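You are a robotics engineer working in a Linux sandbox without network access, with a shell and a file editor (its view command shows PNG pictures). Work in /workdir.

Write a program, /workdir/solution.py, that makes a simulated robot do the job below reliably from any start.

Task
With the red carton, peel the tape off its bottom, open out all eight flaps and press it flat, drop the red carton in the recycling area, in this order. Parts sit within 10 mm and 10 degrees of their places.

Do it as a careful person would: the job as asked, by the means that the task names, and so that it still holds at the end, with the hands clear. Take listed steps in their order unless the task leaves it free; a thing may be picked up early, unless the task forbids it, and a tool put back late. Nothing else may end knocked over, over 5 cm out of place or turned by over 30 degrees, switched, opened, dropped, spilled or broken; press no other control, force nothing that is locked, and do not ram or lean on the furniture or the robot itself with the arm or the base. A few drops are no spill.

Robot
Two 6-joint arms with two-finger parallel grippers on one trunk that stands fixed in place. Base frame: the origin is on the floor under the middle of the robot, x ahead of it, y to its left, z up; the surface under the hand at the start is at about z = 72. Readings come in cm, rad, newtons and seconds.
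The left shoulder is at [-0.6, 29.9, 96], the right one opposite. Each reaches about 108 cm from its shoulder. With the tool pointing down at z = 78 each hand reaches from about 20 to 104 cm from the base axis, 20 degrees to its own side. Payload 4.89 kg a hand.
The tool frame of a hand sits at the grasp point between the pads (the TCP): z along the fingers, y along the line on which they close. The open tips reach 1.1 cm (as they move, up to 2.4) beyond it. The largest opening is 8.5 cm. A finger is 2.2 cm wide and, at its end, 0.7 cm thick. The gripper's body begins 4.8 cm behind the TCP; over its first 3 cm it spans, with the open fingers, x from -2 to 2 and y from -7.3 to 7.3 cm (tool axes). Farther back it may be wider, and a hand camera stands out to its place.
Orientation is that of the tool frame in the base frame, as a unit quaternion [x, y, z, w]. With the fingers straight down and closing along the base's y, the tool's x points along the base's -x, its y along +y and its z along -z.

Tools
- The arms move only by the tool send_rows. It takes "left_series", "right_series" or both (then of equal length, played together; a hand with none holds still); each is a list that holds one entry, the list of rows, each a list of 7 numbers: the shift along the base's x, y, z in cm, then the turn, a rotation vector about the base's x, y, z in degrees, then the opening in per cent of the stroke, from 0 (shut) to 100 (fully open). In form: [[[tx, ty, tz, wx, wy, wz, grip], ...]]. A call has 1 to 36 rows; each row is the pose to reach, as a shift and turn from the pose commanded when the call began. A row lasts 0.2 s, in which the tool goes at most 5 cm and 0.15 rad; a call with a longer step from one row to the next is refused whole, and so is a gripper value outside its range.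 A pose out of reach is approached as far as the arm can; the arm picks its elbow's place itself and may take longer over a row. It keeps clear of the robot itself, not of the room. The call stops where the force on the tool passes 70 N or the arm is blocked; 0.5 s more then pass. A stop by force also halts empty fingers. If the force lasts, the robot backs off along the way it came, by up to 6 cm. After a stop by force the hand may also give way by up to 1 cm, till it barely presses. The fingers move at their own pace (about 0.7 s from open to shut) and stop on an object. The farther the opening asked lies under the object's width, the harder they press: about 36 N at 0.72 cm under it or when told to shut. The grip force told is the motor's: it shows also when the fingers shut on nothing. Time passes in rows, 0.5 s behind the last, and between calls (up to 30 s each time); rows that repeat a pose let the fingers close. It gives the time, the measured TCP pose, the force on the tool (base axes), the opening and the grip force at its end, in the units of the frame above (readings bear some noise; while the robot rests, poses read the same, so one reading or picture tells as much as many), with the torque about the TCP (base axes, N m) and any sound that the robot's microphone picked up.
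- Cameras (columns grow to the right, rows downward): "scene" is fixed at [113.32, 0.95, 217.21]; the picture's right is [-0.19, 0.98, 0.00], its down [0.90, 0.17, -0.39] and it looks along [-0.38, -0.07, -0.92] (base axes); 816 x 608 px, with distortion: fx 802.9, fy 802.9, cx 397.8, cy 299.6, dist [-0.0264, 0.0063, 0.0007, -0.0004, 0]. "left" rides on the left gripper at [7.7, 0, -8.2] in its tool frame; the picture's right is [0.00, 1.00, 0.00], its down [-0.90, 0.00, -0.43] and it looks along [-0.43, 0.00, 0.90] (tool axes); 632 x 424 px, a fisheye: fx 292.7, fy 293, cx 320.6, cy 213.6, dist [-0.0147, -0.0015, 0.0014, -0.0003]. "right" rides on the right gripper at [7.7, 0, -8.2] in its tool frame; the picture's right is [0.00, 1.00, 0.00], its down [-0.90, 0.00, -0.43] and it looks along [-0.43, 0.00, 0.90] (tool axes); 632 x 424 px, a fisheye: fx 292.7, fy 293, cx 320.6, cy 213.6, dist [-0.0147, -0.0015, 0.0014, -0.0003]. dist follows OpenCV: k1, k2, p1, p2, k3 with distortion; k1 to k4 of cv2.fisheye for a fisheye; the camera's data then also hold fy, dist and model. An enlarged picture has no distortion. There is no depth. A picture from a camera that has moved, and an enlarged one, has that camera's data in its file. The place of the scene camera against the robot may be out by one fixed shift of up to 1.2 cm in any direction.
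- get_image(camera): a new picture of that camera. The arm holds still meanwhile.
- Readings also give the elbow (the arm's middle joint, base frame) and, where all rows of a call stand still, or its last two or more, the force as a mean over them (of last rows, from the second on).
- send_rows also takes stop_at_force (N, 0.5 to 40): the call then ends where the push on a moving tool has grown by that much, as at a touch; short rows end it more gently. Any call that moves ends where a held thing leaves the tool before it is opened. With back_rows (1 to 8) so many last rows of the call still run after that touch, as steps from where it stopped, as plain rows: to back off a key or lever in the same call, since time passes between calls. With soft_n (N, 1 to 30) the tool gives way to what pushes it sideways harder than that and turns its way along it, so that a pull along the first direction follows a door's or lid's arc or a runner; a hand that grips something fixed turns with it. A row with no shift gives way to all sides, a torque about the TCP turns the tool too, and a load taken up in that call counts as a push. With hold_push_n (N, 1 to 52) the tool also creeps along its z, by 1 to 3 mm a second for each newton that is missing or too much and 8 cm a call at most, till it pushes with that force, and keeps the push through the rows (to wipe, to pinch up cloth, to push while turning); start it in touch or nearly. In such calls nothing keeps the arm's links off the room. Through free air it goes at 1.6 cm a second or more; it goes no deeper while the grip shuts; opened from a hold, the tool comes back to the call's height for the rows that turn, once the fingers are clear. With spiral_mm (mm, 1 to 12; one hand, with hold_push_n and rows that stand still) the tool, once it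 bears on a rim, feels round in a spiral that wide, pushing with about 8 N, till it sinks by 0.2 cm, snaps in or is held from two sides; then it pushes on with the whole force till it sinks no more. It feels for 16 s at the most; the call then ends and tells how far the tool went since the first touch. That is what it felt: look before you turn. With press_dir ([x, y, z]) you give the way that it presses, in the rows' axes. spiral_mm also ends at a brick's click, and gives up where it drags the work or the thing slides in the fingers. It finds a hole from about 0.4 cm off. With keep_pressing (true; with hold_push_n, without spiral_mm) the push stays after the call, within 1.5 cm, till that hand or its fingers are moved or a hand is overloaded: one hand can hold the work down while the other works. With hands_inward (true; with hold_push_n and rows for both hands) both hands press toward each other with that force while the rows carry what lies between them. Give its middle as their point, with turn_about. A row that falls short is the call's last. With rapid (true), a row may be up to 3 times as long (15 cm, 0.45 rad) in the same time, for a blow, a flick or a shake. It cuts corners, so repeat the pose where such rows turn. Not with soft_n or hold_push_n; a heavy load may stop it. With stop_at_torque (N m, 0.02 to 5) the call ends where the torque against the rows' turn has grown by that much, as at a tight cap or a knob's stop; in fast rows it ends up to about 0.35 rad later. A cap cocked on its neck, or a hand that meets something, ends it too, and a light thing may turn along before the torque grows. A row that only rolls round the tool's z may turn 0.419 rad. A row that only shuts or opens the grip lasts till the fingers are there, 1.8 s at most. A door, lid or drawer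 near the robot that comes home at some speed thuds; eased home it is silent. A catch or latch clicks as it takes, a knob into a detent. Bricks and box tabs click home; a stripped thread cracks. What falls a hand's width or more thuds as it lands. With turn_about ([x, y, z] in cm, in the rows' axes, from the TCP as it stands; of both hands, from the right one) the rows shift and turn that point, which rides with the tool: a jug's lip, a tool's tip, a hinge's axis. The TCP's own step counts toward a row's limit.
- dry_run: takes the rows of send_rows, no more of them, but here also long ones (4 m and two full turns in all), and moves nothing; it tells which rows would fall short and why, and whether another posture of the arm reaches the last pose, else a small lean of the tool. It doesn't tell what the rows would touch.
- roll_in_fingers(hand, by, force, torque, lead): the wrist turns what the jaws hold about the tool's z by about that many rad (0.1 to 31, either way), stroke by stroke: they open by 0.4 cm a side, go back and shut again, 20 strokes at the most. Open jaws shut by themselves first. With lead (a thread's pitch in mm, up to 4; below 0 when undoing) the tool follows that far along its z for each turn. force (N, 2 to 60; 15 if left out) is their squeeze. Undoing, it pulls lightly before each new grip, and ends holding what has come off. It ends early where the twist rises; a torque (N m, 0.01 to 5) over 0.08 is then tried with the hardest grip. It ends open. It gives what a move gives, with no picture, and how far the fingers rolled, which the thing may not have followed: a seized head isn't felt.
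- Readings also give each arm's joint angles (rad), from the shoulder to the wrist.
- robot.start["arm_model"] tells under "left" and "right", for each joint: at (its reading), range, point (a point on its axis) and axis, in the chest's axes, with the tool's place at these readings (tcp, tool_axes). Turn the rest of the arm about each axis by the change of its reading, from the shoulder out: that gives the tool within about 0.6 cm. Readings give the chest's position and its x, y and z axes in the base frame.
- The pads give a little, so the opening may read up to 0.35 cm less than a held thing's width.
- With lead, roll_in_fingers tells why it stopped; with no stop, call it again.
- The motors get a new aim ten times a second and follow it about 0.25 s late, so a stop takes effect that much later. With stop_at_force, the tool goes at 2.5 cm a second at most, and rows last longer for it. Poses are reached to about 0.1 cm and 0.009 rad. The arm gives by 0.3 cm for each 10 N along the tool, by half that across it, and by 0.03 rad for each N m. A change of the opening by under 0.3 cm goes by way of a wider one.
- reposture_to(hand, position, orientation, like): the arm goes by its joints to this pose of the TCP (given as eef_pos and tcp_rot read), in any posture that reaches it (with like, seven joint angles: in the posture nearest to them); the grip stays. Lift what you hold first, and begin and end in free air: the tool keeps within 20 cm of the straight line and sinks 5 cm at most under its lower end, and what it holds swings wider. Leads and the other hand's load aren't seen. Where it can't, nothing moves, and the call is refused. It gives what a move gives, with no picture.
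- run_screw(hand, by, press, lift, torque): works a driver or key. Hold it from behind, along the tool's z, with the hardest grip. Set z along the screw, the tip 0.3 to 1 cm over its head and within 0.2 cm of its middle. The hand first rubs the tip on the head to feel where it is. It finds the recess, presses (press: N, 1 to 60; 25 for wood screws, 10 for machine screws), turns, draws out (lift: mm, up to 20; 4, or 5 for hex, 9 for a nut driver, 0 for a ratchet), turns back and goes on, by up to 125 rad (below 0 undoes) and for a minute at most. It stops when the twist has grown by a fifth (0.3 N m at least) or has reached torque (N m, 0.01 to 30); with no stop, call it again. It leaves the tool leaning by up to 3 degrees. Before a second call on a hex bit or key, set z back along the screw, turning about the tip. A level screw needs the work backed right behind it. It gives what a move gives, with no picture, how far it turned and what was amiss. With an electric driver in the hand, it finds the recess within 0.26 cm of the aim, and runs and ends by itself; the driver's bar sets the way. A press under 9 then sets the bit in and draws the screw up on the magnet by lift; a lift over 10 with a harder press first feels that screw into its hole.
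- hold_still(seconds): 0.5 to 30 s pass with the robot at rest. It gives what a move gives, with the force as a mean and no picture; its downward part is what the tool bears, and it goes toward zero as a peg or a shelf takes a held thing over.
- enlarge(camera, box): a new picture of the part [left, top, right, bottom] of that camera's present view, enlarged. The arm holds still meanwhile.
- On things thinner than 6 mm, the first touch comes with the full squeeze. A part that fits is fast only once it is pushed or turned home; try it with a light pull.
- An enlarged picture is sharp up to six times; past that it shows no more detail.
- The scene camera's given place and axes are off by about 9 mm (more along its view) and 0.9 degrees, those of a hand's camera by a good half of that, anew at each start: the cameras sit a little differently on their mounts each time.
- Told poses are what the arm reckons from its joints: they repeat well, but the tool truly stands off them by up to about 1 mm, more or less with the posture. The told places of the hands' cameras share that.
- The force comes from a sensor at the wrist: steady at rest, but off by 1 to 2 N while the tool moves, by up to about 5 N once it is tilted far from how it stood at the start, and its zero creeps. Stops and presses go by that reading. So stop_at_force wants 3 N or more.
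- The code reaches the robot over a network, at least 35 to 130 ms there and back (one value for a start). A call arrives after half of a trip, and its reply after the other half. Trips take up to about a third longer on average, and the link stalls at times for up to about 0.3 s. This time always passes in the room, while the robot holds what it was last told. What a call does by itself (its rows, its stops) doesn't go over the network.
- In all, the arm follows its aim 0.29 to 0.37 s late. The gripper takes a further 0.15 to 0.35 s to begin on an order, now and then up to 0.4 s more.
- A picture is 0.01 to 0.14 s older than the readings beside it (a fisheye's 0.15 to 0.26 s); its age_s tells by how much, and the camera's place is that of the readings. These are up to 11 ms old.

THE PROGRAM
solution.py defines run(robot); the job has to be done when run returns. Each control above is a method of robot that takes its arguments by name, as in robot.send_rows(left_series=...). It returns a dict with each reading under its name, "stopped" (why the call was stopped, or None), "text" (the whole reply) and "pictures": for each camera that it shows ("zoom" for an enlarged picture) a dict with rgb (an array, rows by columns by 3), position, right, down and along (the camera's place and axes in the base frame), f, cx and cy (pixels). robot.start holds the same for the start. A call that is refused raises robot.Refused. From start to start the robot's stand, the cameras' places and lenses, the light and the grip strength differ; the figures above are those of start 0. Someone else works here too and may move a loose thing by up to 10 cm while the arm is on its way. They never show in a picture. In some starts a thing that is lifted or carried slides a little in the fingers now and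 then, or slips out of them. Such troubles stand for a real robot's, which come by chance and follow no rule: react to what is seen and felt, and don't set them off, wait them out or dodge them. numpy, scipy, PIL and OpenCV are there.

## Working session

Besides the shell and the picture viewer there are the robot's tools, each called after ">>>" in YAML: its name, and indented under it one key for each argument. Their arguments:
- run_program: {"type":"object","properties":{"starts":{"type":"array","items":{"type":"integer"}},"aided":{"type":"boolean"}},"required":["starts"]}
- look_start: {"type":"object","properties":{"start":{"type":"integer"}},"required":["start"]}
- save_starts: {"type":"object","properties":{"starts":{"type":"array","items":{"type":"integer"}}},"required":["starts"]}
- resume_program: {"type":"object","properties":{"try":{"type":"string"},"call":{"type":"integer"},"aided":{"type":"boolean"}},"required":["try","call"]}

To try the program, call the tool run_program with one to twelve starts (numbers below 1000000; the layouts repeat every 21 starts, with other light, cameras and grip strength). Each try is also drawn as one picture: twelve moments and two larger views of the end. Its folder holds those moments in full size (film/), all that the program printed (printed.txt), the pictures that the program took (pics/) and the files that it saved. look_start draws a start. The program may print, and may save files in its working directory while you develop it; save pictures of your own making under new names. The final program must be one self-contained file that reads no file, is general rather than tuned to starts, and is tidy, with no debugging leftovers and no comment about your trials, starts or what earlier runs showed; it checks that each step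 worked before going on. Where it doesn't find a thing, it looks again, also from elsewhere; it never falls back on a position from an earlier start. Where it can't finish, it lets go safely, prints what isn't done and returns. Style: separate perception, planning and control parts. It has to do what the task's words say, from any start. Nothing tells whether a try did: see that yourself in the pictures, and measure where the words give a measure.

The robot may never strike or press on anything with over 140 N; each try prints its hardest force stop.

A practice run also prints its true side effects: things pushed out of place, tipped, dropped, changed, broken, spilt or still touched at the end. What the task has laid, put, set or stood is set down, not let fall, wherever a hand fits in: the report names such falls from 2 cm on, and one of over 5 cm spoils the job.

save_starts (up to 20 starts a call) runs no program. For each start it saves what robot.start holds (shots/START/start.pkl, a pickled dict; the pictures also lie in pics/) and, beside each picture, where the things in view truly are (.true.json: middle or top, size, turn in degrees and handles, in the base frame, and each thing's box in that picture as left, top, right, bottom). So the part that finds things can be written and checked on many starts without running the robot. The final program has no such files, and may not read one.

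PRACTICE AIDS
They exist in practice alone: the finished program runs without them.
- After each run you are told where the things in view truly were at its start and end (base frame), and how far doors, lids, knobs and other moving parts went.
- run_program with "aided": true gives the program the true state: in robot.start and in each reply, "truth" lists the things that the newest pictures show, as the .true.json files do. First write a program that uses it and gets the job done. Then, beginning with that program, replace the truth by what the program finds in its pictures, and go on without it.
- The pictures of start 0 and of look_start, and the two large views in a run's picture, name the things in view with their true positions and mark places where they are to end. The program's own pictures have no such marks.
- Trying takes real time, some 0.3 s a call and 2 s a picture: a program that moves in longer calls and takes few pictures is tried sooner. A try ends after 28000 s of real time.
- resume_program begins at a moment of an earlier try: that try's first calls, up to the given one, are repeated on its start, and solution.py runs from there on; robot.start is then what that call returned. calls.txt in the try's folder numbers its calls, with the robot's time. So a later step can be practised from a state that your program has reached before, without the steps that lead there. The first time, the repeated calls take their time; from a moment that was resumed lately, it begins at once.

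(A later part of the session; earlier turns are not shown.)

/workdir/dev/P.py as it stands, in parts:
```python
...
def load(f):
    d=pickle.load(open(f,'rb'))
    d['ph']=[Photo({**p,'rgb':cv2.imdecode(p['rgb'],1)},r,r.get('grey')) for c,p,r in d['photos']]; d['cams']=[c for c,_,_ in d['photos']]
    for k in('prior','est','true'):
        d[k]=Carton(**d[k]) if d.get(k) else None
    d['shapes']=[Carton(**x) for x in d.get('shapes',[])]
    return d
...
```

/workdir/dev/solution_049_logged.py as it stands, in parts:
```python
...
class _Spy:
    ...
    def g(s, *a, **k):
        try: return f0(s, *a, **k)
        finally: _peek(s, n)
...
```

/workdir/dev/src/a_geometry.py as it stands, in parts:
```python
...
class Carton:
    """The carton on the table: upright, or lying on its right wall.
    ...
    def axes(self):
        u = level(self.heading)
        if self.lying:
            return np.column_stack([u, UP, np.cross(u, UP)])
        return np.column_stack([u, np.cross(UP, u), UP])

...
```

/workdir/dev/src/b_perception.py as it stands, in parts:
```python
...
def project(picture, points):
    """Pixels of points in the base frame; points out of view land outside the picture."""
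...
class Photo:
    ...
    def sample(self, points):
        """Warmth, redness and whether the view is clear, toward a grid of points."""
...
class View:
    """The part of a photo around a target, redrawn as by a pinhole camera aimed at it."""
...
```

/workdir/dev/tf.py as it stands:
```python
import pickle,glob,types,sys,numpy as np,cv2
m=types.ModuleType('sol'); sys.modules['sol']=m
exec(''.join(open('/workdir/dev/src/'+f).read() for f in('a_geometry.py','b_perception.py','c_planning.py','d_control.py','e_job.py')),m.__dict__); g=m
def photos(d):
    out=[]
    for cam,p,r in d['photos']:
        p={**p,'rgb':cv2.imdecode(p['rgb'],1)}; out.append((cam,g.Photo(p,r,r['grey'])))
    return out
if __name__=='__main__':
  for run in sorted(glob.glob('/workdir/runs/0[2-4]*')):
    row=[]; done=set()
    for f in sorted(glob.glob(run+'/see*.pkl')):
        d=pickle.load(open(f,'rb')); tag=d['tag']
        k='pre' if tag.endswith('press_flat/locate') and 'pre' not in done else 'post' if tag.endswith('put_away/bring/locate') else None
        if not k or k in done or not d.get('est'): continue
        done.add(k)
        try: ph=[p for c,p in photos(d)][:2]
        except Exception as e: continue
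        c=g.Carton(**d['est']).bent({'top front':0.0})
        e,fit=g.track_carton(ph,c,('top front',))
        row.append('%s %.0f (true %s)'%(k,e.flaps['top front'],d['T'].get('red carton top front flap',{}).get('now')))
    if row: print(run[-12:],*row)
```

>>> run_program:
  starts: [0,1,2,3,4,5,6,7,8,9,10,11]
  aided: true

```text
start 0: the program ran to its end; ended at 412 s after 238 calls; force stops 0; side effects: none; picture: runs/051_start0/film.png
truly, at the start (base frame, cm): red carton middle [59.0, -21.0, 80.8], turned -87.0 degrees; recycling area top [88.5, 12.0, 72.0], turned -90.0 degrees; red carton top right flap middle [72.5, -26.3, 92.4], turned to 51.2 degrees (shut 90.0, open 0.0); red carton top front flap middle [55.2, -21.2, 91.9], turned to -53.3 degrees (shut 90.0, open 0.0); green-marked carton top front flap middle [88.3, -43.9, 95.6], turned to -1.0 degrees (shut 90.0, open 0.0); red carton top left flap middle [71.9, -12.9, 93.7], turned to 27.4 degrees (shut 90.0, open 0.0); red carton side panel middle [72.7, -30.0, 80.8], turned to -0.0 degrees (shut 0.0, open 88.0); foil-lined carton top front flap middle [88.4, -60.5, 90.6], turned to -35.0 degrees (shut 90.0, open 0.0); green-marked carton middle [88.3, -43.9, 82.2], turned -93.0 degrees
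truly, at the end (base frame, cm): red carton middle [101.0, 10.9, 72.7], turned -1.0 degrees; recycling area top [88.5, 12.0, 72.0], turned -90.0 degrees; green-marked carton top front flap middle [88.3, -43.9, 95.6], turned to -1.0 degrees (shut 90.0, open 0.0)
truly, parts that move: red carton top right flap turns from 90 (shut) to 0 (open) degrees: 51.2 at the start, -0.1 to 52.1 on the way, 1.1 at the end; red carton top front flap turns from 90 (shut) to 0 (open) degrees: -53.3 at the start, -56.1 to 0.3 on the way, -1.2 at the end; green-marked carton top front flap turns from 90 (shut) to 0 (open) degrees: -1 at the start, -1 to -1 on the way, -1 at the end; red carton top left flap turns from 90 (shut) to 0 (open) degrees: 27.4 at the start, -89.5 to 27.4 on the way, 0.1 at the end; red carton side panel turns from 0 (shut) to 88 (open) degrees: -0 at the start, -0.6 to 88.5 on the way, 88.5 at the end; foil-lined carton top front flap turns from 90 (shut) to 0 (open) degrees: -35 at the start, -35 to -35 on the way, -35 at the end; red carton far side panel turns from 0 (shut) to 88 (open) degrees: 0 at the start, -0.6 to 88.5 on the way, 88.5 at the end; red carton top back flap turns from 90 (shut) to 0 (open) degrees: -28.7 at the start, -29.7 to -0 on the way, -0 at the end
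case ('shove', 'secure', 1, (-10, 0), -10)
The red carton lies flat in the recycling area.

start 1: the program ran to its end; ended at 412 s after 238 calls; force stops 0; side effects: none; picture: runs/051_start1/film.png
truly, at the start (base frame, cm): red carton middle [54.0, -11.0, 80.8], turned -87.0 degrees; recycling area top [83.5, 22.0, 72.0], turned -90.0 degrees; red carton top front flap middle [50.2, -11.2, 91.9], turned to -53.3 degrees (shut 90.0, open 0.0); red carton top right flap middle [67.5, -16.3, 92.4], turned to 51.2 degrees (shut 90.0, open 0.0); red carton top left flap middle [66.9, -2.9, 93.7], turned to 27.4 degrees (shut 90.0, open 0.0); red carton side panel middle [67.7, -20.0, 80.8], turned to -0.0 degrees (shut 0.0, open 88.0); green-marked carton top front flap middle [83.2, -33.9, 95.6], turned to -1.0 degrees (shut 90.0, open 0.0); red carton top back flap middle [82.8, -9.7, 93.3], turned to -28.7 degrees (shut 90.0, open 0.0); red carton far side panel middle [66.8, -0.7, 80.8], turned to 0.0 degrees (shut 0.0, open 88.0)
truly, at the end (base frame, cm): red carton middle [96.4, 22.3, 72.7], turned 0.0 degrees; recycling area top [83.5, 22.0, 72.0], turned -90.0 degrees; green-marked carton top front flap middle [83.2, -33.9, 95.6], turned to -1.0 degrees (shut 90.0, open 0.0)
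truly, parts that move: red carton top front flap turns from 90 (shut) to 0 (open) degrees: -53.3 at the start, -56.3 to 0.3 on the way, -1.3 at the end; red carton top right flap turns from 90 (shut) to 0 (open) degrees: 51.2 at the start, -0.1 to 53.1 on the way, 1.2 at the end; red carton top left flap turns from 90 (shut) to 0 (open) degrees: 27.4 at the start, -90.1 to 27.4 on the way, 0.1 at the end; red carton side panel turns from 0 (shut) to 88 (open) degrees: -0 at the start, -0.9 to 88.5 on the way, 88.5 at the end; green-marked carton top front flap turns from 90 (shut) to 0 (open) degrees: -1 at the start, -1 to -1 on the way, -1 at the end; red carton top back flap turns from 90 (shut) to 0 (open) degrees: -28.7 at the start, -30.8 to -0 on the way, -0 at the end; red carton far side panel turns from 0 (shut) to 88 (open) degrees: 0 at the start, -0.9 to 88.5 on the way, 88.5 at the end; foil-lined carton top front flap turns from 90 (shut) to 0 (open) degrees: -35 at the start, -35 to -35 on the way, -35 at the end
case ('shove', 'secure', 1, (-9, -4), 12)
The red carton lies flat in the recycling area.

start 2: the program ran to its end; ended at 446 s after 248 calls; force stops 0; side effects: none; picture: runs/051_start2/film.png
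truly, at the start (base frame, cm): red carton middle [64.0, -21.0, 80.8], turned -87.0 degrees; recycling area top [93.5, 12.0, 72.0], turned -90.0 degrees; red carton top front flap middle [60.2, -21.2, 91.9], turned to -53.3 degrees (shut 90.0, open 0.0); red carton top right flap middle [77.5, -26.3, 92.4], turned to 51.2 degrees (shut 90.0, open 0.0); red carton top left flap middle [76.9, -12.9, 93.7], turned to 27.4 degrees (shut 90.0, open 0.0); green-marked carton top front flap middle [93.3, -43.9, 95.6], turned to -1.0 degrees (shut 90.0, open 0.0)
truly, at the end (base frame, cm): red carton middle [105.9, 11.5, 72.7], turned 0.0 degrees; recycling area top [93.5, 12.0, 72.0], turned -90.0 degrees; green-marked carton top front flap middle [93.3, -43.9, 95.6], turned to -1.0 degrees (shut 90.0, open 0.0)
truly, parts that move: red carton top front flap turns from 90 (shut) to 0 (open) degrees: -53.3 at the start, -55.5 to 0.3 on the way, -1.5 at the end; red carton top right flap turns from 90 (shut) to 0 (open) degrees: 51.2 at the start, -0.1 to 52.9 on the way, 1.4 at the end; red carton top left flap turns from 90 (shut) to 0 (open) degrees: 27.4 at the start, -89.8 to 27.4 on the way, 0.1 at the end; green-marked carton top front flap turns from 90 (shut) to 0 (open) degrees: -1 at the start, -1 to -1 on the way, -1 at the end; red carton side panel turns from 0 (shut) to 88 (open) degrees: -0 at the start, -0.6 to 88.5 on the way, 88.5 at the end; red carton top back flap turns from 90 (shut) to 0 (open) degrees: -28.7 at the start, -30.2 to -0 on the way, -0 at the end; red carton far side panel turns from 0 (shut) to 88 (open) degrees: 0 at the start, -0.6 to 88.5 on the way, 88.5 at the end; red carton bottom front flap turns from 90 (shut) to 0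 (open) degrees: 89.9 at the start, -5.4 to 93.3 on the way, 0 at the end
case ('shove', 'secure', 1, (7, 7), -15)
Setback in peel_tape: the right hand was stopped: out of reach
The red carton lies flat in the recycling area.

start 3: the program ran to its end; ended at 421 s after 240 calls; force stops 0; side effects: none; picture: runs/051_start3/film.png
truly, at the start (base frame, cm): red carton middle [59.0, -21.0, 80.8], turned -87.0 degrees; recycling area top [88.5, 12.0, 72.0], turned -90.0 degrees; red carton top front flap middle [55.2, -21.2, 91.9], turned to -53.3 degrees (shut 90.0, open 0.0); red carton top right flap middle [72.5, -26.3, 92.4], turned to 51.2 degrees (shut 90.0, open 0.0); red carton top left flap middle [71.9, -12.9, 93.7], turned to 27.4 degrees (shut 90.0, open 0.0); red carton side panel middle [72.7, -30.0, 80.8], turned to -0.0 degrees (shut 0.0, open 88.0); green-marked carton top front flap middle [88.3, -43.9, 95.6], turned to -1.0 degrees (shut 90.0, open 0.0); red carton bottom front flap middle [63.8, -20.8, 72.5], turned to 89.9 degrees (shut 90.0, open 0.0); red carton far side panel middle [71.8, -10.7, 80.8], turned to 0.0 degrees (shut 0.0, open 88.0); red carton bottom right flap middle [72.5, -25.2, 72.2], turned to 90.2 degrees (shut 90.0, open 0.0)
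truly, at the end (base frame, cm): red carton middle [101.3, 11.2, 72.7], turned -1.0 degrees; recycling area top [88.5, 12.0, 72.0], turned -90.0 degrees; green-marked carton top front flap middle [88.3, -43.9, 95.6], turned to -1.0 degrees (shut 90.0, open 0.0)
truly, parts that move: red carton top front flap turns from 90 (shut) to 0 (open) degrees: -53.3 at the start, -55.7 to 0.3 on the way, -1.2 at the end; red carton top right flap turns from 90 (shut) to 0 (open) degrees: 51.2 at the start, -0.1 to 52.1 on the way, 1.1 at the end; red carton top left flap turns from 90 (shut) to 0 (open) degrees: 27.4 at the start, -90.2 to 27.4 on the way, 0.1 at the end; red carton side panel turns from 0 (shut) to 88 (open) degrees: -0 at the start, -0.9 to 88.5 on the way, 88.5 at the end; green-marked carton top front flap turns from 90 (shut) to 0 (open) degrees: -1 at the start, -1 to -1 on the way, -1 at the end; red carton bottom front flap turns from 90 (shut) to 0 (open) degrees: 89.9 at the start, -5.4 to 92.2 on the way, 0 at the end; red carton far side panel turns from 0 (shut) to 88 (open) degrees: 0 at the start, -0.9 to 88.5 on the way, 88.5 at the end; red carton bottom right flap turns from 90 (shut) to 0 (open) degrees: 90.2 at the start, 0 to 90.4 on the way, 0 at the end
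case ('shove', 'secure', 1, (-5, -8), 8)
The red carton lies flat in the recycling area.

start 4: the program ran to its end; ended at 481 s after 328 calls; force stops 0; side effects: none; picture: runs/051_start4/film.png
truly, at the start (base frame, cm): red carton middle [54.0, -11.0, 80.8], turned -87.0 degrees; recycling area top [83.5, 22.0, 72.0], turned -90.0 degrees; red carton top front flap middle [50.2, -11.2, 91.9], turned to -53.3 degrees (shut 90.0, open 0.0); red carton top left flap middle [66.9, -2.9, 93.7], turned to 27.4 degrees (shut 90.0, open 0.0); red carton top right flap middle [67.5, -16.3, 92.4], turned to 51.2 degrees (shut 90.0, open 0.0); green-marked carton top front flap middle [83.2, -33.9, 95.6], turned to -1.0 degrees (shut 90.0, open 0.0); red carton far side panel middle [66.8, -0.7, 80.8], turned to 0.0 degrees (shut 0.0, open 88.0); red carton side panel middle [67.7, -20.0, 80.8], turned to -0.0 degrees (shut 0.0, open 88.0)
truly, at the end (base frame, cm): red carton middle [53.8, 1.8, 80.8], turned -108.0 degrees; recycling area top [83.5, 22.0, 72.0], turned -90.0 degrees; red carton top left flap middle [69.4, 7.2, 94.2], turned to -3.1 degrees (shut 90.0, open 0.0); red carton top right flap middle [64.7, -7.4, 91.7], turned to 62.1 degrees (shut 90.0, open 0.0); red carton top front flap middle [50.0, 3.0, 91.7], turned to -56.0 degrees (shut 90.0, open 0.0); red carton top back flap middle [81.2, -7.1, 93.2], turned to -29.8 degrees (shut 90.0, open 0.0); red carton far side panel middle [69.3, 6.9, 80.8], turned to 0.0 degrees (shut 0.0, open 88.0); red carton side panel middle [63.4, -11.5, 80.8], turned to -0.0 degrees (shut 0.0, open 88.0); red carton end panel middle [79.0, -6.3, 80.7], turned to 0.0 degrees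 (shut 0.0, open 88.0); red carton bottom left flap middle [67.9, 2.4, 72.2], turned to 90.1 degrees (shut 90.0, open 0.0); red carton bottom front flap middle [58.3, 0.3, 72.5], turned to 89.8 degrees (shut 90.0, open 0.0)
truly, parts that move: red carton top front flap turns from 90 (shut) to 0 (open) degrees: -53.3 at the start, -56 to -53.3 on the way, -56 at the end; red carton top left flap turns from 90 (shut) to 0 (open) degrees: 27.4 at the start, -5.7 to 27.4 on the way, -3.1 at the end; red carton top right flap turns from 90 (shut) to 0 (open) degrees: 51.2 at the start, 51.2 to 62.8 on the way, 62.1 at the end; green-marked carton top front flap turns from 90 (shut) to 0 (open) degrees: -1 at the start, -1 to -1 on the way, -1 at the end; red carton far side panel turns from 0 (shut) to 88 (open) degrees: 0 at the start, 0 to 0 on the way, 0 at the end; red carton side panel turns from 0 (shut) to 88 (open) degrees: -0 at the start, -0 to -0 on the way, -0 at the end; red carton top back flap turns from 90 (shut) to 0 (open) degrees: -28.7 at the start, -29.8 to -28.7 on the way, -29.8 at the end; foil-lined carton top front flap turns from 90 (shut) to 0 (open) degrees: -35 at the start, -35 to -35 on the way, -35 at the end
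case ('shove', 'secure', 1, (0, 10), -20)
Setback in peel_tape: the carton could not be laid on its side
Setback in peel_tape: the carton could not be laid on its side
Setback in peel_tape: the carton could not be laid on its side
Setback in peel_tape: the carton could not be laid on its side
Not done: peeling the tape off; opening the bottom flaps; folding the carton; pressing it flat; carrying it to the recycling area; placing it wholly i

start 5: the program ran to its end; ended at 435 s after 240 calls; force stops 0; side effects: none; picture: runs/051_start5/film.png
truly, at the start (base frame, cm): red carton middle [64.0, -21.0, 80.8], turned -87.0 degrees; recycling area top [93.5, 12.0, 72.0], turned -90.0 degrees; red carton top front flap middle [60.2, -21.2, 91.9], turned to -53.3 degrees (shut 90.0, open 0.0); red carton top right flap middle [77.5, -26.3, 92.4], turned to 51.2 degrees (shut 90.0, open 0.0); green-marked carton top front flap middle [93.2, -44.0, 95.6], turned to -1.0 degrees (shut 90.0, open 0.0); red carton top left flap middle [76.9, -12.9, 93.7], turned to 27.4 degrees (shut 90.0, open 0.0); red carton side panel middle [77.7, -30.0, 80.8], turned to -0.0 degrees (shut 0.0, open 88.0); red carton far side panel middle [76.8, -10.8, 80.8], turned to 0.0 degrees (shut 0.0, open 88.0); foil-lined carton top front flap middle [93.3, -60.5, 90.6], turned to -35.0 degrees (shut 90.0, open 0.0); red carton top back flap middle [92.7, -19.7, 93.3], turned to -28.7 degrees (shut 90.0, open 0.0); green-marked carton middle [93.3, -44.0, 82.2], turned -94.0 degrees
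truly, at the end (base frame, cm): red carton middle [105.7, 11.9, 72.7], turned 0.0 degrees; recycling area top [93.5, 12.0, 72.0], turned -90.0 degrees; green-marked carton top front flap middle [93.2, -44.0, 95.6], turned to -1.0 degrees (shut 90.0, open 0.0)
truly, parts that move: red carton top front flap turns from 90 (shut) to 0 (open) degrees: -53.3 at the start, -58.1 to 0.3 on the way, -2.4 at the end; red carton top right flap turns from 90 (shut) to 0 (open) degrees: 51.2 at the start, -0.1 to 55.8 on the way, 1.9 at the end; green-marked carton top front flap turns from 90 (shut) to 0 (open) degrees: -1 at the start, -1 to -1 on the way, -1 at the end; red carton top left flap turns from 90 (shut) to 0 (open) degrees: 27.4 at the start, -90.2 to 27.4 on the way, 0.1 at the end; red carton side panel turns from 0 (shut) to 88 (open) degrees: -0 at the start, -0.9 to 88.5 on the way, 88.5 at the end; red carton far side panel turns from 0 (shut) to 88 (open) degrees: 0 at the start, -0.9 to 88.5 on the way, 88.5 at the end; foil-lined carton top front flap turns from 90 (shut) to 0 (open) degrees: -35 at the start, -35 to -35 on the way, -35 at the end; red carton top back flap turns from 90 (shut) to 0 (open) degrees: -28.7 at the start, -30.2 to -0 on the way, -0 at the end
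case ('shove', 'secure', 1, (10, 1), 0)
Setback in peel_tape: the right hand was stopped: out of reach
The red carton lies flat in the recycling area.

start 6: the program ran to its end; ended at 485 s after 278 calls; force stops 0; side effects: none; picture: runs/051_start6/film.png
truly, at the start (base frame, cm): red carton middle [59.0, -21.0, 80.8], turned -87.0 degrees; recycling area top [88.5, 12.0, 72.0], turned -90.0 degrees; red carton top front flap middle [55.2, -21.2, 91.9], turned to -53.3 degrees (shut 90.0, open 0.0); red carton top right flap middle [72.5, -26.3, 92.4], turned to 51.2 degrees (shut 90.0, open 0.0); red carton top left flap middle [71.9, -12.9, 93.7], turned to 27.4 degrees (shut 90.0, open 0.0); red carton side panel middle [72.7, -30.0, 80.8], turned to -0.0 degrees (shut 0.0, open 88.0); green-marked carton top front flap middle [88.3, -43.9, 95.6], turned to -1.0 degrees (shut 90.0, open 0.0); red carton top back flap middle [87.8, -19.6, 93.3], turned to -28.7 degrees (shut 90.0, open 0.0); red carton bottom front flap middle [63.8, -20.8, 72.5], turned to 89.9 degrees (shut 90.0, open 0.0); red carton far side panel middle [71.8, -10.7, 80.8], turned to 0.0 degrees (shut 0.0, open 88.0); red carton bottom right flap middle [72.5, -25.2, 72.2], turned to 90.2 degrees (shut 90.0, open 0.0); green-marked carton middle [88.3, -43.9, 82.2], turned -93.0 degrees; red carton end panel middle [85.5, -19.7, 80.7], turned to 0.0 degrees (shut 0.0, open 88.0); red carton tape length middle [72.2, -20.4, 72.0], turned to 0.4 degrees (shut 0.0, open 165.0); foil-lined carton top front flap middle [88.4, -60.5, 90.6], turned to -35.0 degrees (shut 90.0, open 0.0)
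truly, at the end (base frame, cm): red carton middle [101.6, 11.8, 72.7], turned 0.0 degrees; recycling area top [88.5, 12.0, 72.0], turned -90.0 degrees; green-marked carton top front flap middle [88.3, -43.9, 95.6], turned to -1.0 degrees (shut 90.0, open 0.0)
truly, parts that move: red carton top front flap turns from 90 (shut) to 0 (open) degrees: -53.3 at the start, -58.6 to 0.2 on the way, -6.2 at the end; red carton top right flap turns from 90 (shut) to 0 (open) degrees: 51.2 at the start, -0 to 57.3 on the way, 2.1 at the end; red carton top left flap turns from 90 (shut) to 0 (open) degrees: 27.4 at the start, -89.9 to 27.4 on the way, 0.1 at the end; red carton side panel turns from 0 (shut) to 88 (open) degrees: -0 at the start, -0.9 to 88.5 on the way, 88.5 at the end; green-marked carton top front flap turns from 90 (shut) to 0 (open) degrees: -1 at the start, -1 to -1 on the way, -1 at the end; red carton top back flap turns from 90 (shut) to 0 (open) degrees: -28.7 at the start, -31.1 to 1 on the way, -0 at the end; red carton bottom front flap turns from 90 (shut) to 0 (open) degrees: 89.9 at the start, -5.3 to 91.2 on the way, -0.2 at the end; red carton far side panel turns from 0 (shut) to 88 (open) degrees: 0 at the start, -0.9 to 88.5 on the way, 88.5 at the end
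case ('carry', 0.15)
The red carton lies flat in the recycling area.

start 7: the program ran to its end; ended at 384 s after 224 calls; force stops 0; side effects: none; picture: runs/051_start7/film.png
truly, at the start (base frame, cm): red carton middle [54.0, -11.0, 80.8], turned -87.0 degrees; recycling area top [83.5, 22.0, 72.0], turned -90.0 degrees; red carton top right flap middle [67.5, -16.3, 92.4], turned to 51.2 degrees (shut 90.0, open 0.0); red carton top left flap middle [66.9, -2.9, 93.7], turned to 27.4 degrees (shut 90.0, open 0.0); green-marked carton top front flap middle [83.2, -33.9, 95.6], turned to -1.0 degrees (shut 90.0, open 0.0); red carton top front flap middle [50.2, -11.2, 91.9], turned to -53.3 degrees (shut 90.0, open 0.0); red carton side panel middle [67.7, -20.0, 80.8], turned to -0.0 degrees (shut 0.0, open 88.0); red carton top back flap middle [82.8, -9.7, 93.3], turned to -28.7 degrees (shut 90.0, open 0.0); red carton far side panel middle [66.8, -0.7, 80.8], turned to 0.0 degrees (shut 0.0, open 88.0); foil-lined carton top front flap middle [83.4, -50.5, 90.6], turned to -35.0 degrees (shut 90.0, open 0.0); green-marked carton middle [83.3, -34.0, 82.2], turned -94.0 degrees; green-marked carton top left flap middle [96.3, -27.1, 96.0], turned to 3.0 degrees (shut 90.0, open 0.0); green-marked carton top right flap middle [95.3, -42.4, 96.0], turned to 1.0 degrees (shut 90.0, open 0.0)
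truly, at the end (base frame, cm): red carton middle [96.9, 22.6, 72.7], turned -1.0 degrees; recycling area top [83.5, 22.0, 72.0], turned -90.0 degrees; green-marked carton top front flap middle [83.2, -33.9, 95.6], turned to -1.0 degrees (shut 90.0, open 0.0)
truly, parts that move: red carton top right flap turns from 90 (shut) to 0 (open) degrees: 51.2 at the start, -0.1 to 52.3 on the way, 2 at the end; red carton top left flap turns from 90 (shut) to 0 (open) degrees: 27.4 at the start, -90 to 27.4 on the way, 0.1 at the end; green-marked carton top front flap turns from 90 (shut) to 0 (open) degrees: -1 at the start, -1 to -1 on the way, -1 at the end; red carton top front flap turns from 90 (shut) to 0 (open) degrees: -53.3 at the start, -56.4 to 0.3 on the way, -12.3 at the end; red carton side panel turns from 0 (shut) to 88 (open) degrees: -0 at the start, -0.6 to 88.5 on the way, 88.5 at the end; red carton top back flap turns from 90 (shut) to 0 (open) degrees: -28.7 at the start, -30.3 to -0 on the way, -0 at the end; red carton far side panel turns from 0 (shut) to 88 (open) degrees: 0 at the start, -0.6 to 88.5 on the way, 88.5 at the end; foil-lined carton top front flap turns from 90 (shut) to 0 (open) degrees: -35 at the start, -35 to -35 on the way, -35 at the end
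case ('carry', 0.5)
The red carton lies flat in the recycling area.

start 8: the program ran to its end; ended at 398 s after 225 calls; force stops 0; side effects: none; picture: runs/051_start8/film.png
truly, at the start (base frame, cm): red carton middle [64.0, -21.0, 80.8], turned -87.0 degrees; recycling area top [93.5, 12.0, 72.0], turned -90.0 degrees; red carton top front flap middle [60.2, -21.2, 91.9], turned to -53.3 degrees (shut 90.0, open 0.0); red carton top right flap middle [77.5, -26.3, 92.4], turned to 51.2 degrees (shut 90.0, open 0.0); red carton top left flap middle [76.9, -12.9, 93.7], turned to 27.4 degrees (shut 90.0, open 0.0); red carton side panel middle [77.7, -30.0, 80.8], turned to -0.0 degrees (shut 0.0, open 88.0); red carton bottom front flap middle [68.8, -20.8, 72.5], turned to 89.9 degrees (shut 90.0, open 0.0); red carton far side panel middle [76.8, -10.8, 80.8], turned to 0.0 degrees (shut 0.0, open 88.0); green-marked carton top front flap middle [93.2, -44.0, 95.6], turned to -1.0 degrees (shut 90.0, open 0.0); red carton top back flap middle [92.7, -19.7, 93.3], turned to -28.7 degrees (shut 90.0, open 0.0)
truly, at the end (base frame, cm): red carton middle [106.4, 12.0, 72.7], turned -1.0 degrees; recycling area top [93.5, 12.0, 72.0], turned -90.0 degrees; green-marked carton top front flap middle [93.2, -44.0, 95.6], turned to -1.0 degrees (shut 90.0, open 0.0)
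truly, parts that move: red carton top front flap turns from 90 (shut) to 0 (open) degrees: -53.3 at the start, -54.4 to 0.3 on the way, -11.6 at the end; red carton top right flap turns from 90 (shut) to 0 (open) degrees: 51.2 at the start, -0 to 51.5 on the way, 2 at the end; red carton top left flap turns from 90 (shut) to 0 (open) degrees: 27.4 at the start, -89.3 to 27.4 on the way, 0.1 at the end; red carton side panel turns from 0 (shut) to 88 (open) degrees: -0 at the start, -0.8 to 88.5 on the way, 88.5 at the end; red carton bottom front flap turns from 90 (shut) to 0 (open) degrees: 89.9 at the start, -5.4 to 93.4 on the way, -0 at the end; red carton far side panel turns from 0 (shut) to 88 (open) degrees: 0 at the start, -0.8 to 88.5 on the way, 88.5 at the end; green-marked carton top front flap turns from 90 (shut) to 0 (open) degrees: -1 at the start, -1 to -1 on the way, -1 at the end; red carton top back flap turns from 90 (shut) to 0 (open) degrees: -28.7 at the start, -29.5 to -0 on the way, -0 at the end
case ('carry', 0.85)
The red carton lies flat in the recycling area.

start 9: the program ran to its end; ended at 422 s after 234 calls; force stops 0; side effects: none; picture: runs/051_start9/film.png
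truly, at the start (base frame, cm): red carton middle [59.0, -21.0, 80.8], turned -87.0 degrees; recycling area top [88.5, 12.0, 72.0], turned -90.0 degrees; red carton top front flap middle [55.2, -21.2, 91.9], turned to -53.3 degrees (shut 90.0, open 0.0); red carton top right flap middle [72.5, -26.3, 92.4], turned to 51.2 degrees (shut 90.0, open 0.0); red carton top left flap middle [71.9, -12.9, 93.7], turned to 27.4 degrees (shut 90.0, open 0.0); red carton side panel middle [72.7, -30.0, 80.8], turned to -0.0 degrees (shut 0.0, open 88.0)
truly, at the end (base frame, cm): red carton middle [101.0, 11.2, 72.7], turned -1.0 degrees; recycling area top [88.5, 12.0, 72.0], turned -90.0 degrees; green-marked carton top front flap middle [88.3, -43.9, 95.6], turned to -1.0 degrees (shut 90.0, open 0.0)
truly, parts that move: red carton top front flap turns from 90 (shut) to 0 (open) degrees: -53.3 at the start, -55.2 to 0.3 on the way, -1 at the end; red carton top right flap turns from 90 (shut) to 0 (open) degrees: 51.2 at the start, -0.1 to 51.6 on the way, 0.9 at the end; red carton top left flap turns from 90 (shut) to 0 (open) degrees: 27.4 at the start, -90.1 to 27.4 on the way, 0.1 at the end; red carton side panel turns from 0 (shut) to 88 (open) degrees: -0 at the start, -0.9 to 88.5 on the way, 88.5 at the end; green-marked carton top front flap turns from 90 (shut) to 0 (open) degrees: -1 at the start, -1 to -1 on the way, -1 at the end; red carton far side panel turns from 0 (shut) to 88 (open) degrees: 0 at the start, -0.9 to 88.5 on the way, 88.5 at the end; red carton top back flap turns from 90 (shut) to 0 (open) degrees: -28.7 at the start, -29.8 to -0 on the way, -0 at the end; green-marked carton top left flap turns from 90 (shut) to 0 (open) degrees: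 3 at the start, 3 to 3 on the way, 3 at the end
case ('tape', 'peel_bottom', 5, 'miss')
The red carton lies flat in the recycling area.

start 10: the program ran to its end; ended at 424 s after 242 calls; force stops 0; side effects: none; picture: runs/051_start10/film.png
truly, at the start (base frame, cm): red carton middle [54.0, -11.0, 80.8], turned -87.0 degrees; recycling area top [83.5, 22.0, 72.0], turned -90.0 degrees; red carton top right flap middle [67.5, -16.3, 92.4], turned to 51.2 degrees (shut 90.0, open 0.0); green-marked carton top front flap middle [83.2, -33.9, 95.6], turned to -1.0 degrees (shut 90.0, open 0.0); red carton top front flap middle [50.2, -11.2, 91.9], turned to -53.3 degrees (shut 90.0, open 0.0); red carton side panel middle [67.7, -20.0, 80.8], turned to -0.0 degrees (shut 0.0, open 88.0); red carton top left flap middle [66.9, -2.9, 93.7], turned to 27.4 degrees (shut 90.0, open 0.0); foil-lined carton top front flap middle [83.4, -50.5, 90.6], turned to -35.0 degrees (shut 90.0, open 0.0); green-marked carton middle [83.3, -34.0, 82.2], turned -94.0 degrees; red carton top back flap middle [82.8, -9.7, 93.3], turned to -28.7 degrees (shut 90.0, open 0.0); green-marked carton top right flap middle [95.3, -42.4, 96.0], turned to 1.0 degrees (shut 90.0, open 0.0); green-marked carton top left flap middle [96.3, -27.1, 96.0], turned to 3.0 degrees (shut 90.0, open 0.0); red carton bottom front flap middle [58.8, -10.8, 72.5], turned to 89.9 degrees (shut 90.0, open 0.0); foil-lined carton middle [85.4, -50.6, 80.1], turned -93.0 degrees; red carton end panel middle [80.5, -9.7, 80.7], turned to 0.0 degrees (shut 0.0, open 88.0); red carton far side panel middle [66.8, -0.7, 80.8], turned to 0.0 degrees (shut 0.0, open 88.0)
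truly, at the end (base frame, cm): red carton middle [97.0, 21.1, 72.7], turned 0.0 degrees; recycling area top [83.5, 22.0, 72.0], turned -90.0 degrees; green-marked carton top front flap middle [83.2, -33.9, 95.6], turned to -1.0 degrees (shut 90.0, open 0.0)
truly, parts that move: red carton top right flap turns from 90 (shut) to 0 (open) degrees: 51.2 at the start, -0.1 to 51.7 on the way, 1.5 at the end; green-marked carton top front flap turns from 90 (shut) to 0 (open) degrees: -1 at the start, -1 to -1 on the way, -1 at the end; red carton top front flap turns from 90 (shut) to 0 (open) degrees: -53.3 at the start, -56.2 to 0.3 on the way, -1.5 at the end; red carton side panel turns from 0 (shut) to 88 (open) degrees: -0 at the start, -0.9 to 88.5 on the way, 88.5 at the end; red carton top left flap turns from 90 (shut) to 0 (open) degrees: 27.4 at the start, -90.5 to 27.4 on the way, 0.1 at the end; foil-lined carton top front flap turns from 90 (shut) to 0 (open) degrees: -35 at the start, -35 to -35 on the way, -35 at the end; red carton top back flap turns from 90 (shut) to 0 (open) degrees: -28.7 at the start, -29.7 to -0 on the way, -0 at the end; green-marked carton top right flap turns from 90 (shut) to 0 (open) degrees: 1 at the start, 1 to 1 on the way, 1 at the end
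case ('tape', 'peel_corner', 16, 'miss')
The red carton lies flat in the recycling area.

start 11: the program ran to its end; ended at 411 s after 242 calls; force stops 0; side effects: none; picture: runs/051_start11/film.png
truly, at the start (base frame, cm): red carton middle [64.0, -21.0, 80.8], turned -87.0 degrees; recycling area top [93.5, 12.0, 72.0], turned -90.0 degrees; red carton top front flap middle [60.2, -21.2, 91.9], turned to -53.3 degrees (shut 90.0, open 0.0); red carton top right flap middle [77.5, -26.3, 92.4], turned to 51.2 degrees (shut 90.0, open 0.0); red carton top left flap middle [76.9, -12.9, 93.7], turned to 27.4 degrees (shut 90.0, open 0.0); red carton side panel middle [77.7, -30.0, 80.8], turned to -0.0 degrees (shut 0.0, open 88.0); red carton bottom front flap middle [68.8, -20.8, 72.5], turned to 89.9 degrees (shut 90.0, open 0.0)
truly, at the end (base frame, cm): red carton middle [106.4, 12.4, 72.7], turned 0.0 degrees; recycling area top [93.5, 12.0, 72.0], turned -90.0 degrees; green-marked carton top front flap middle [93.3, -43.9, 95.6], turned to -1.0 degrees (shut 90.0, open 0.0)
truly, parts that move: red carton top front flap turns from 90 (shut) to 0 (open) degrees: -53.3 at the start, -73 to 0.3 on the way, -1.5 at the end; red carton top right flap turns from 90 (shut) to 0 (open) degrees: 51.2 at the start, -0.1 to 65.5 on the way, 1.4 at the end; red carton top left flap turns from 90 (shut) to 0 (open) degrees: 27.4 at the start, -89.5 to 27.4 on the way, 0.1 at the end; red carton side panel turns from 0 (shut) to 88 (open) degrees: -0 at the start, -0.8 to 88.5 on the way, 88.5 at the end; red carton bottom front flap turns from 90 (shut) to 0 (open) degrees: 89.9 at the start, -5.5 to 93.1 on the way, -0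 at the end; red carton top back flap turns from 90 (shut) to 0 (open) degrees: -28.7 at the start, -39.2 to -0 on the way, -0 at the end; red carton far side panel turns from 0 (shut) to 88 (open) degrees: 0 at the start, -0.8 to 88.5 on the way, 88.5 at the end; green-marked carton top front flap turns from 90 (shut) to 0 (open) degrees: -1 at the start, -1 to -1 on the way, -1 at the end
case ('drop', 2, 10)
The red carton lies flat in the recycling area.
```

```bash
cd /workdir/dev; sed -n '/TROUBLE/,$p' ../runs/051_start4/log.txt | grep -v 'after' | cut -c1-135 | sed 's/peel_tape\/secure\///' | sed -n '10,30p'; for s in 2 5; do echo == $s; grep -B3 -A3 'SHORT' ../runs/051_start$s/log.txt | grep -v '^##' | cut -c1-190 | sed 's/peel_tape\/secure\///'; done; python3 an.py 051_start4:04 051_start4:05 051_start4:06 051_start4:07
```

```text
18 t32 tip_over/travel r[ 67.21  -4.85 104.72] F[0.  0.4 0. ] w8.52 g0   
## see03 tip_over/still_there 0.2s fit0.80 est (66.87,-0.97,339.7)U sh0 
##    true (66.66,-1.48,342.8)U sh-0 tilt0 z72.0 Tf-56 Tr52 Tb-30 Tl-6 Bf90 Br90 Bb90 Bl90 err 0.21 0.51 -3.1
23 t35 locate/travel l[ 47.04  19.85 119.39] F[-0.2  0.9 -1.1] w8.52 g0 r[ 56.42 -17.79 117.65] F[0.2 0.5 0.2] w8.52 g
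## see04 locate 3.8s fit0.52 est (66.22,-1.41,341.8)U sh0 Tf-56 Tr48 Tb-22 Tl-2
##    true (66.66,-1.48,342.8)U sh-0 tilt0 z72.0 Tf-56 Tr52 Tb-30 Tl-6 err -0.43 0.07 -1.0
26 t41 tip_over/travel r[ 69.33   7.94 104.74] F[-0.4 -0.2 -0.3] w8.52 g0   
## see05 tip_over/still_there 0.1s fit0.60 est None 
##    true (66.66,-1.48,342.8)U sh-0 tilt0 z72.0 Tf-56 Tr52 Tb-30 Tl-6 Bf90 Br90 Bb90 Bl90 
31 t45 locate/travel l[ 47.69  20.66 118.41] F[-0.2  0.5 -1.6] w8.52 g0 r[ 55.03 -15.47 118.44] F[ 0.7  0.2 -0.4] w8.5
## see06 locate 3.7s fit0.51 est None 
##    true (66.66,-1.48,342.8)U sh-0 tilt0 z72.0 Tf-56 Tr52 Tb-30 Tl-6 
37 t51 locate/travel l[ 44.12  18.56 122.53] F[ 0.3  1.4 -1.1] w8.52 g0 r[ 52.86 -21.2  122.23] F[ 0.5  0.8 -0.2] w8.5
## see07 locate 4.0s fit0.43 est (66.17,-1.78,161.6)U sh0 Tf-20 Tr-3 Tb-57 Tl48
##    true (66.66,-1.48,342.8)U sh-0 tilt0 z72.0 Tf-56 Tr52 Tb-30 Tl-6 err -0.49 -0.29 178.9
40 t59 tip_over/travel r[ 64.53  -7.11 104.69] F[-0.1  0.1  0.2] w8.52 g0   
## see08 tip_over/still_there 0.1s fit0.82 est (66.35,-1.38,161.8)U sh0 
##    true (66.66,-1.48,342.8)U sh-0 tilt0 z72.0 Tf-56 Tr52 Tb-30 Tl-6 Bf90 Br90 Bb90 Bl90 err -0.31 0.11 179.0
43 t64 tip_over/feel r[64.52 -7.12 94.71] F[-0.1 -0.3  0.4] w8.52 g0   
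## see09 tip_over/still_there 0.1s fit0.63 est None 
##    true (66.66,-1.48,342.8)U sh-0 tilt0 z72.0 Tf-56 Tr52 Tb-30 Tl-6 Bf90 Br90 Bb90 Bl90 
== 2
15 t29 clamp r[76.55 -9.87 94.76] F[-0.1 -0.3  0.6] w0.29 g15   
16 t33 peel_tape/secure r[86.06 -3.11 94.73] F[-1.  -0.7  0.2] w0.29 g15   
17 t35 peel_tape/secure r[86.09 -3.05 94.66] F[ 0.1 -0.4  0.1] w8.48 g0   
18 t36 peel_tape/secure r[85.92 -3.14 97.97] F[ 0.2 -0.1  0. ] w8.48 g0  SHORT 
19 t37 peel_tape/secure r[85.68 -3.19 99.04] F[-0.2 -0.3  0. ] w8.48 g0  SHORT 
Setback in peel_tape: the right hand was stopped: out of reach
20 t39  r[85.52 -3.31 99.94] F[ 0.4  0.1 -0.2] w8.48 g0  SHORT 
21 t41  r[ 74.39  -8.75 109.99] F[-0.2 -0.4  0. ] w8.48 g0   
22 t44  l[ 50.6   17.01 134.32] F[0.6 1.2 0.1] w8.53 g0   
23 t45  l[ 50.58  16.99 134.31] F[0.7 1.1 0.2] w8.53 g0   
== 5
15 t25 clamp r[ 77.44 -10.43  94.9 ] F[ 0.5 -0.9 -0.4] w0.29 g17   
16 t28 peel_tape/secure r[87.36 -9.35 94.9 ] F[-1.7 -0.1  3.2] w0.29 g17   
17 t31 peel_tape/secure r[87.33 -9.34 94.69] F[-0.2 -0.5 -0.2] w8.53 g0   
18 t32 peel_tape/secure r[ 87.3   -9.42 102.69] F[ 0.7 -0.4  0. ] w8.53 g0  SHORT 
19 t33 peel_tape/secure r[ 87.15  -9.47 103.09] F[ 0.3 -0.7 -0.1] w8.53 g0  SHORT 
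Setback in peel_tape: the right hand was stopped: out of reach
20 t35  r[ 86.97  -9.48 104.05] F[ 0.8 -0.2  0.1] w8.53 g0  SHORT 
21 t38  r[ 76.62 -13.69 109.95] F[ 0.7 -0.6  0.6] w8.53 g0   
22 t41  l[ 50.98  17.82 134.36] F[0.6 0.3 0.4] w8.53 g0   
23 t42  l[ 50.98  17.82 134.35] F[0.6 0.4 0.3] w8.53 g0   
051_start4 04 true agr 0.74 track 0.77 search 0.76 [-0.4  0.1 -1. ] {'f': -56, 'r': 48, 'b': -22, 'l': -2}
051_start4 05 true agr 0.55 track 0.59 search 0.74 [-1.4  1.5 -4. ] {'f': -42, 'r': 105, 'b': -28, 'l': 69}
051_start4 06 true agr 0.73 track 0.76 search 0.73 [ 0.  -0.1 -1.1] {'f': -60, 'r': 50, 'b': -20, 'l': -2}
051_start4 07 true agr 0.73 track 0.80 search 0.84 [ -0.5  -0.3 178.9] {'f': -20, 'r': -3, 'b': -57, 'l': 48}
```

View /workdir/v/m.jpg

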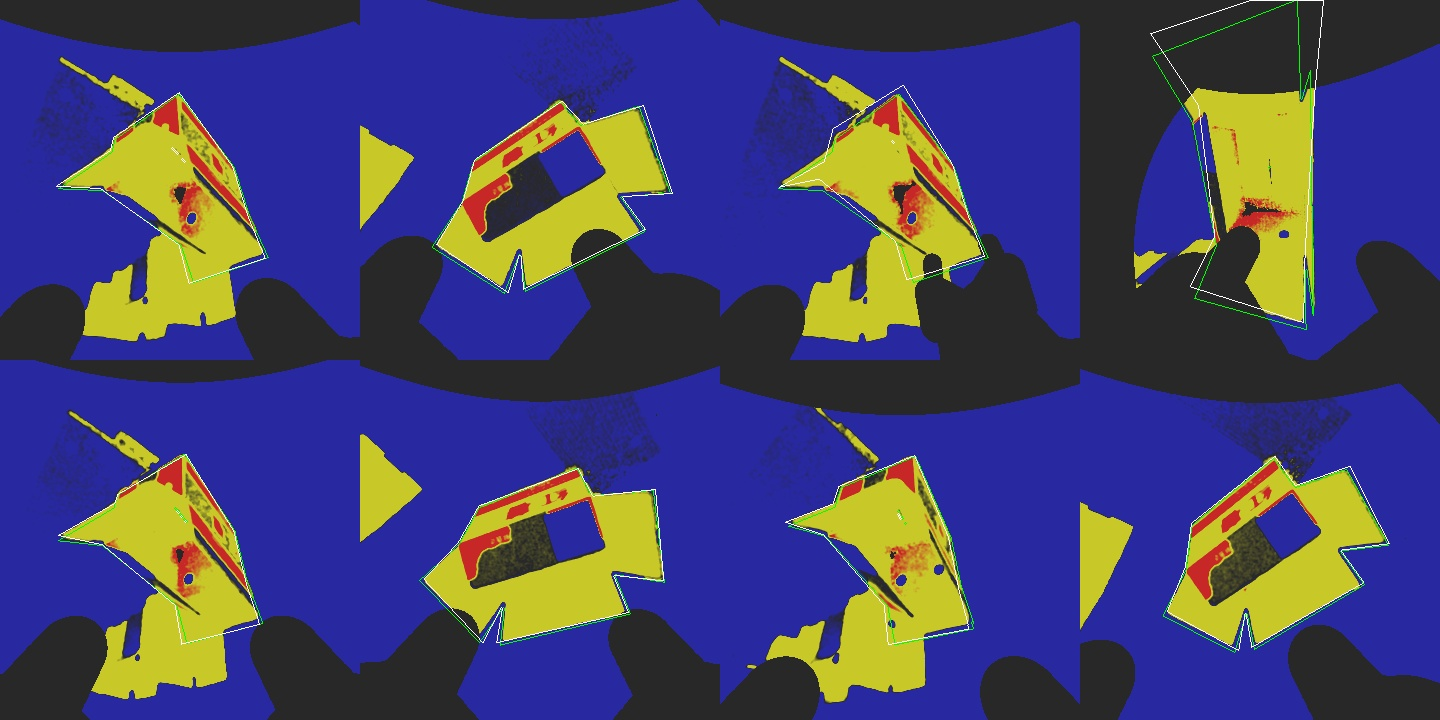

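```bash
cd /workdir/dev; cat > col.py <<'EOF'
from tf import *
rows=[]
for run,n,k in (('051_start4','04',0),('051_start4','05',1),('050_start0','06',0),('050_start2','05',1),('049_start105','02',0),('049_start103','03',1)):
    d=pickle.load(open(f'/workdir/runs/{run}/see{n}.pkl','rb')); p=photos(d)[k][1]; t=g.Carton(**(d['true'] or d['est']))
    v=g.View(p,t.middle+10*g.UP,size=260,radius=30); a,b=np.meshgrid(*[(np.arange(260)-130)/v.focal]*2); rays=np.stack([a,b,np.ones_like(a)],-1)@v.axes.T
    w,r,s=p.sample(v.position+rays); rgb=cv2.remap(p.image,g.project(p.picture,v.position+rays),None,cv2.INTER_LINEAR)
    cm=lambda x,lo,hi:cv2.applyColorMap((np.clip((x-lo)/(hi-lo),0,1)*255*s).astype(np.uint8),cv2.COLORMAP_JET)
    sc=np.full((260,260,3),255,np.uint8)
    for x in np.arange(0,2.1,0.5): cv2.line(sc,(int(x*120+10),0),(int(x*120+10),259),(200,200,200)); cv2.line(sc,(0,int(250-x*120)),(259,int(250-x*120)),(200,200,200))
    for W,R,c in zip(w[s][::3],r[s][::3],rgb[s][::3]): cv2.circle(sc,(int(W*120+10),int(250-R*120)),0,(0,0,0) if c[0]<45 else (0,0,255))
    rows.append(np.vstack([np.clip(rgb[...,::-1]*1.4,0,255).astype(np.uint8),cm(r,0,1.2),cm(2*r-w,-0.3,0.9),sc]))
cv2.imwrite('/workdir/v/m.jpg',np.hstack(rows))
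EOF
python3 col.py
```

```text
(no output)
```

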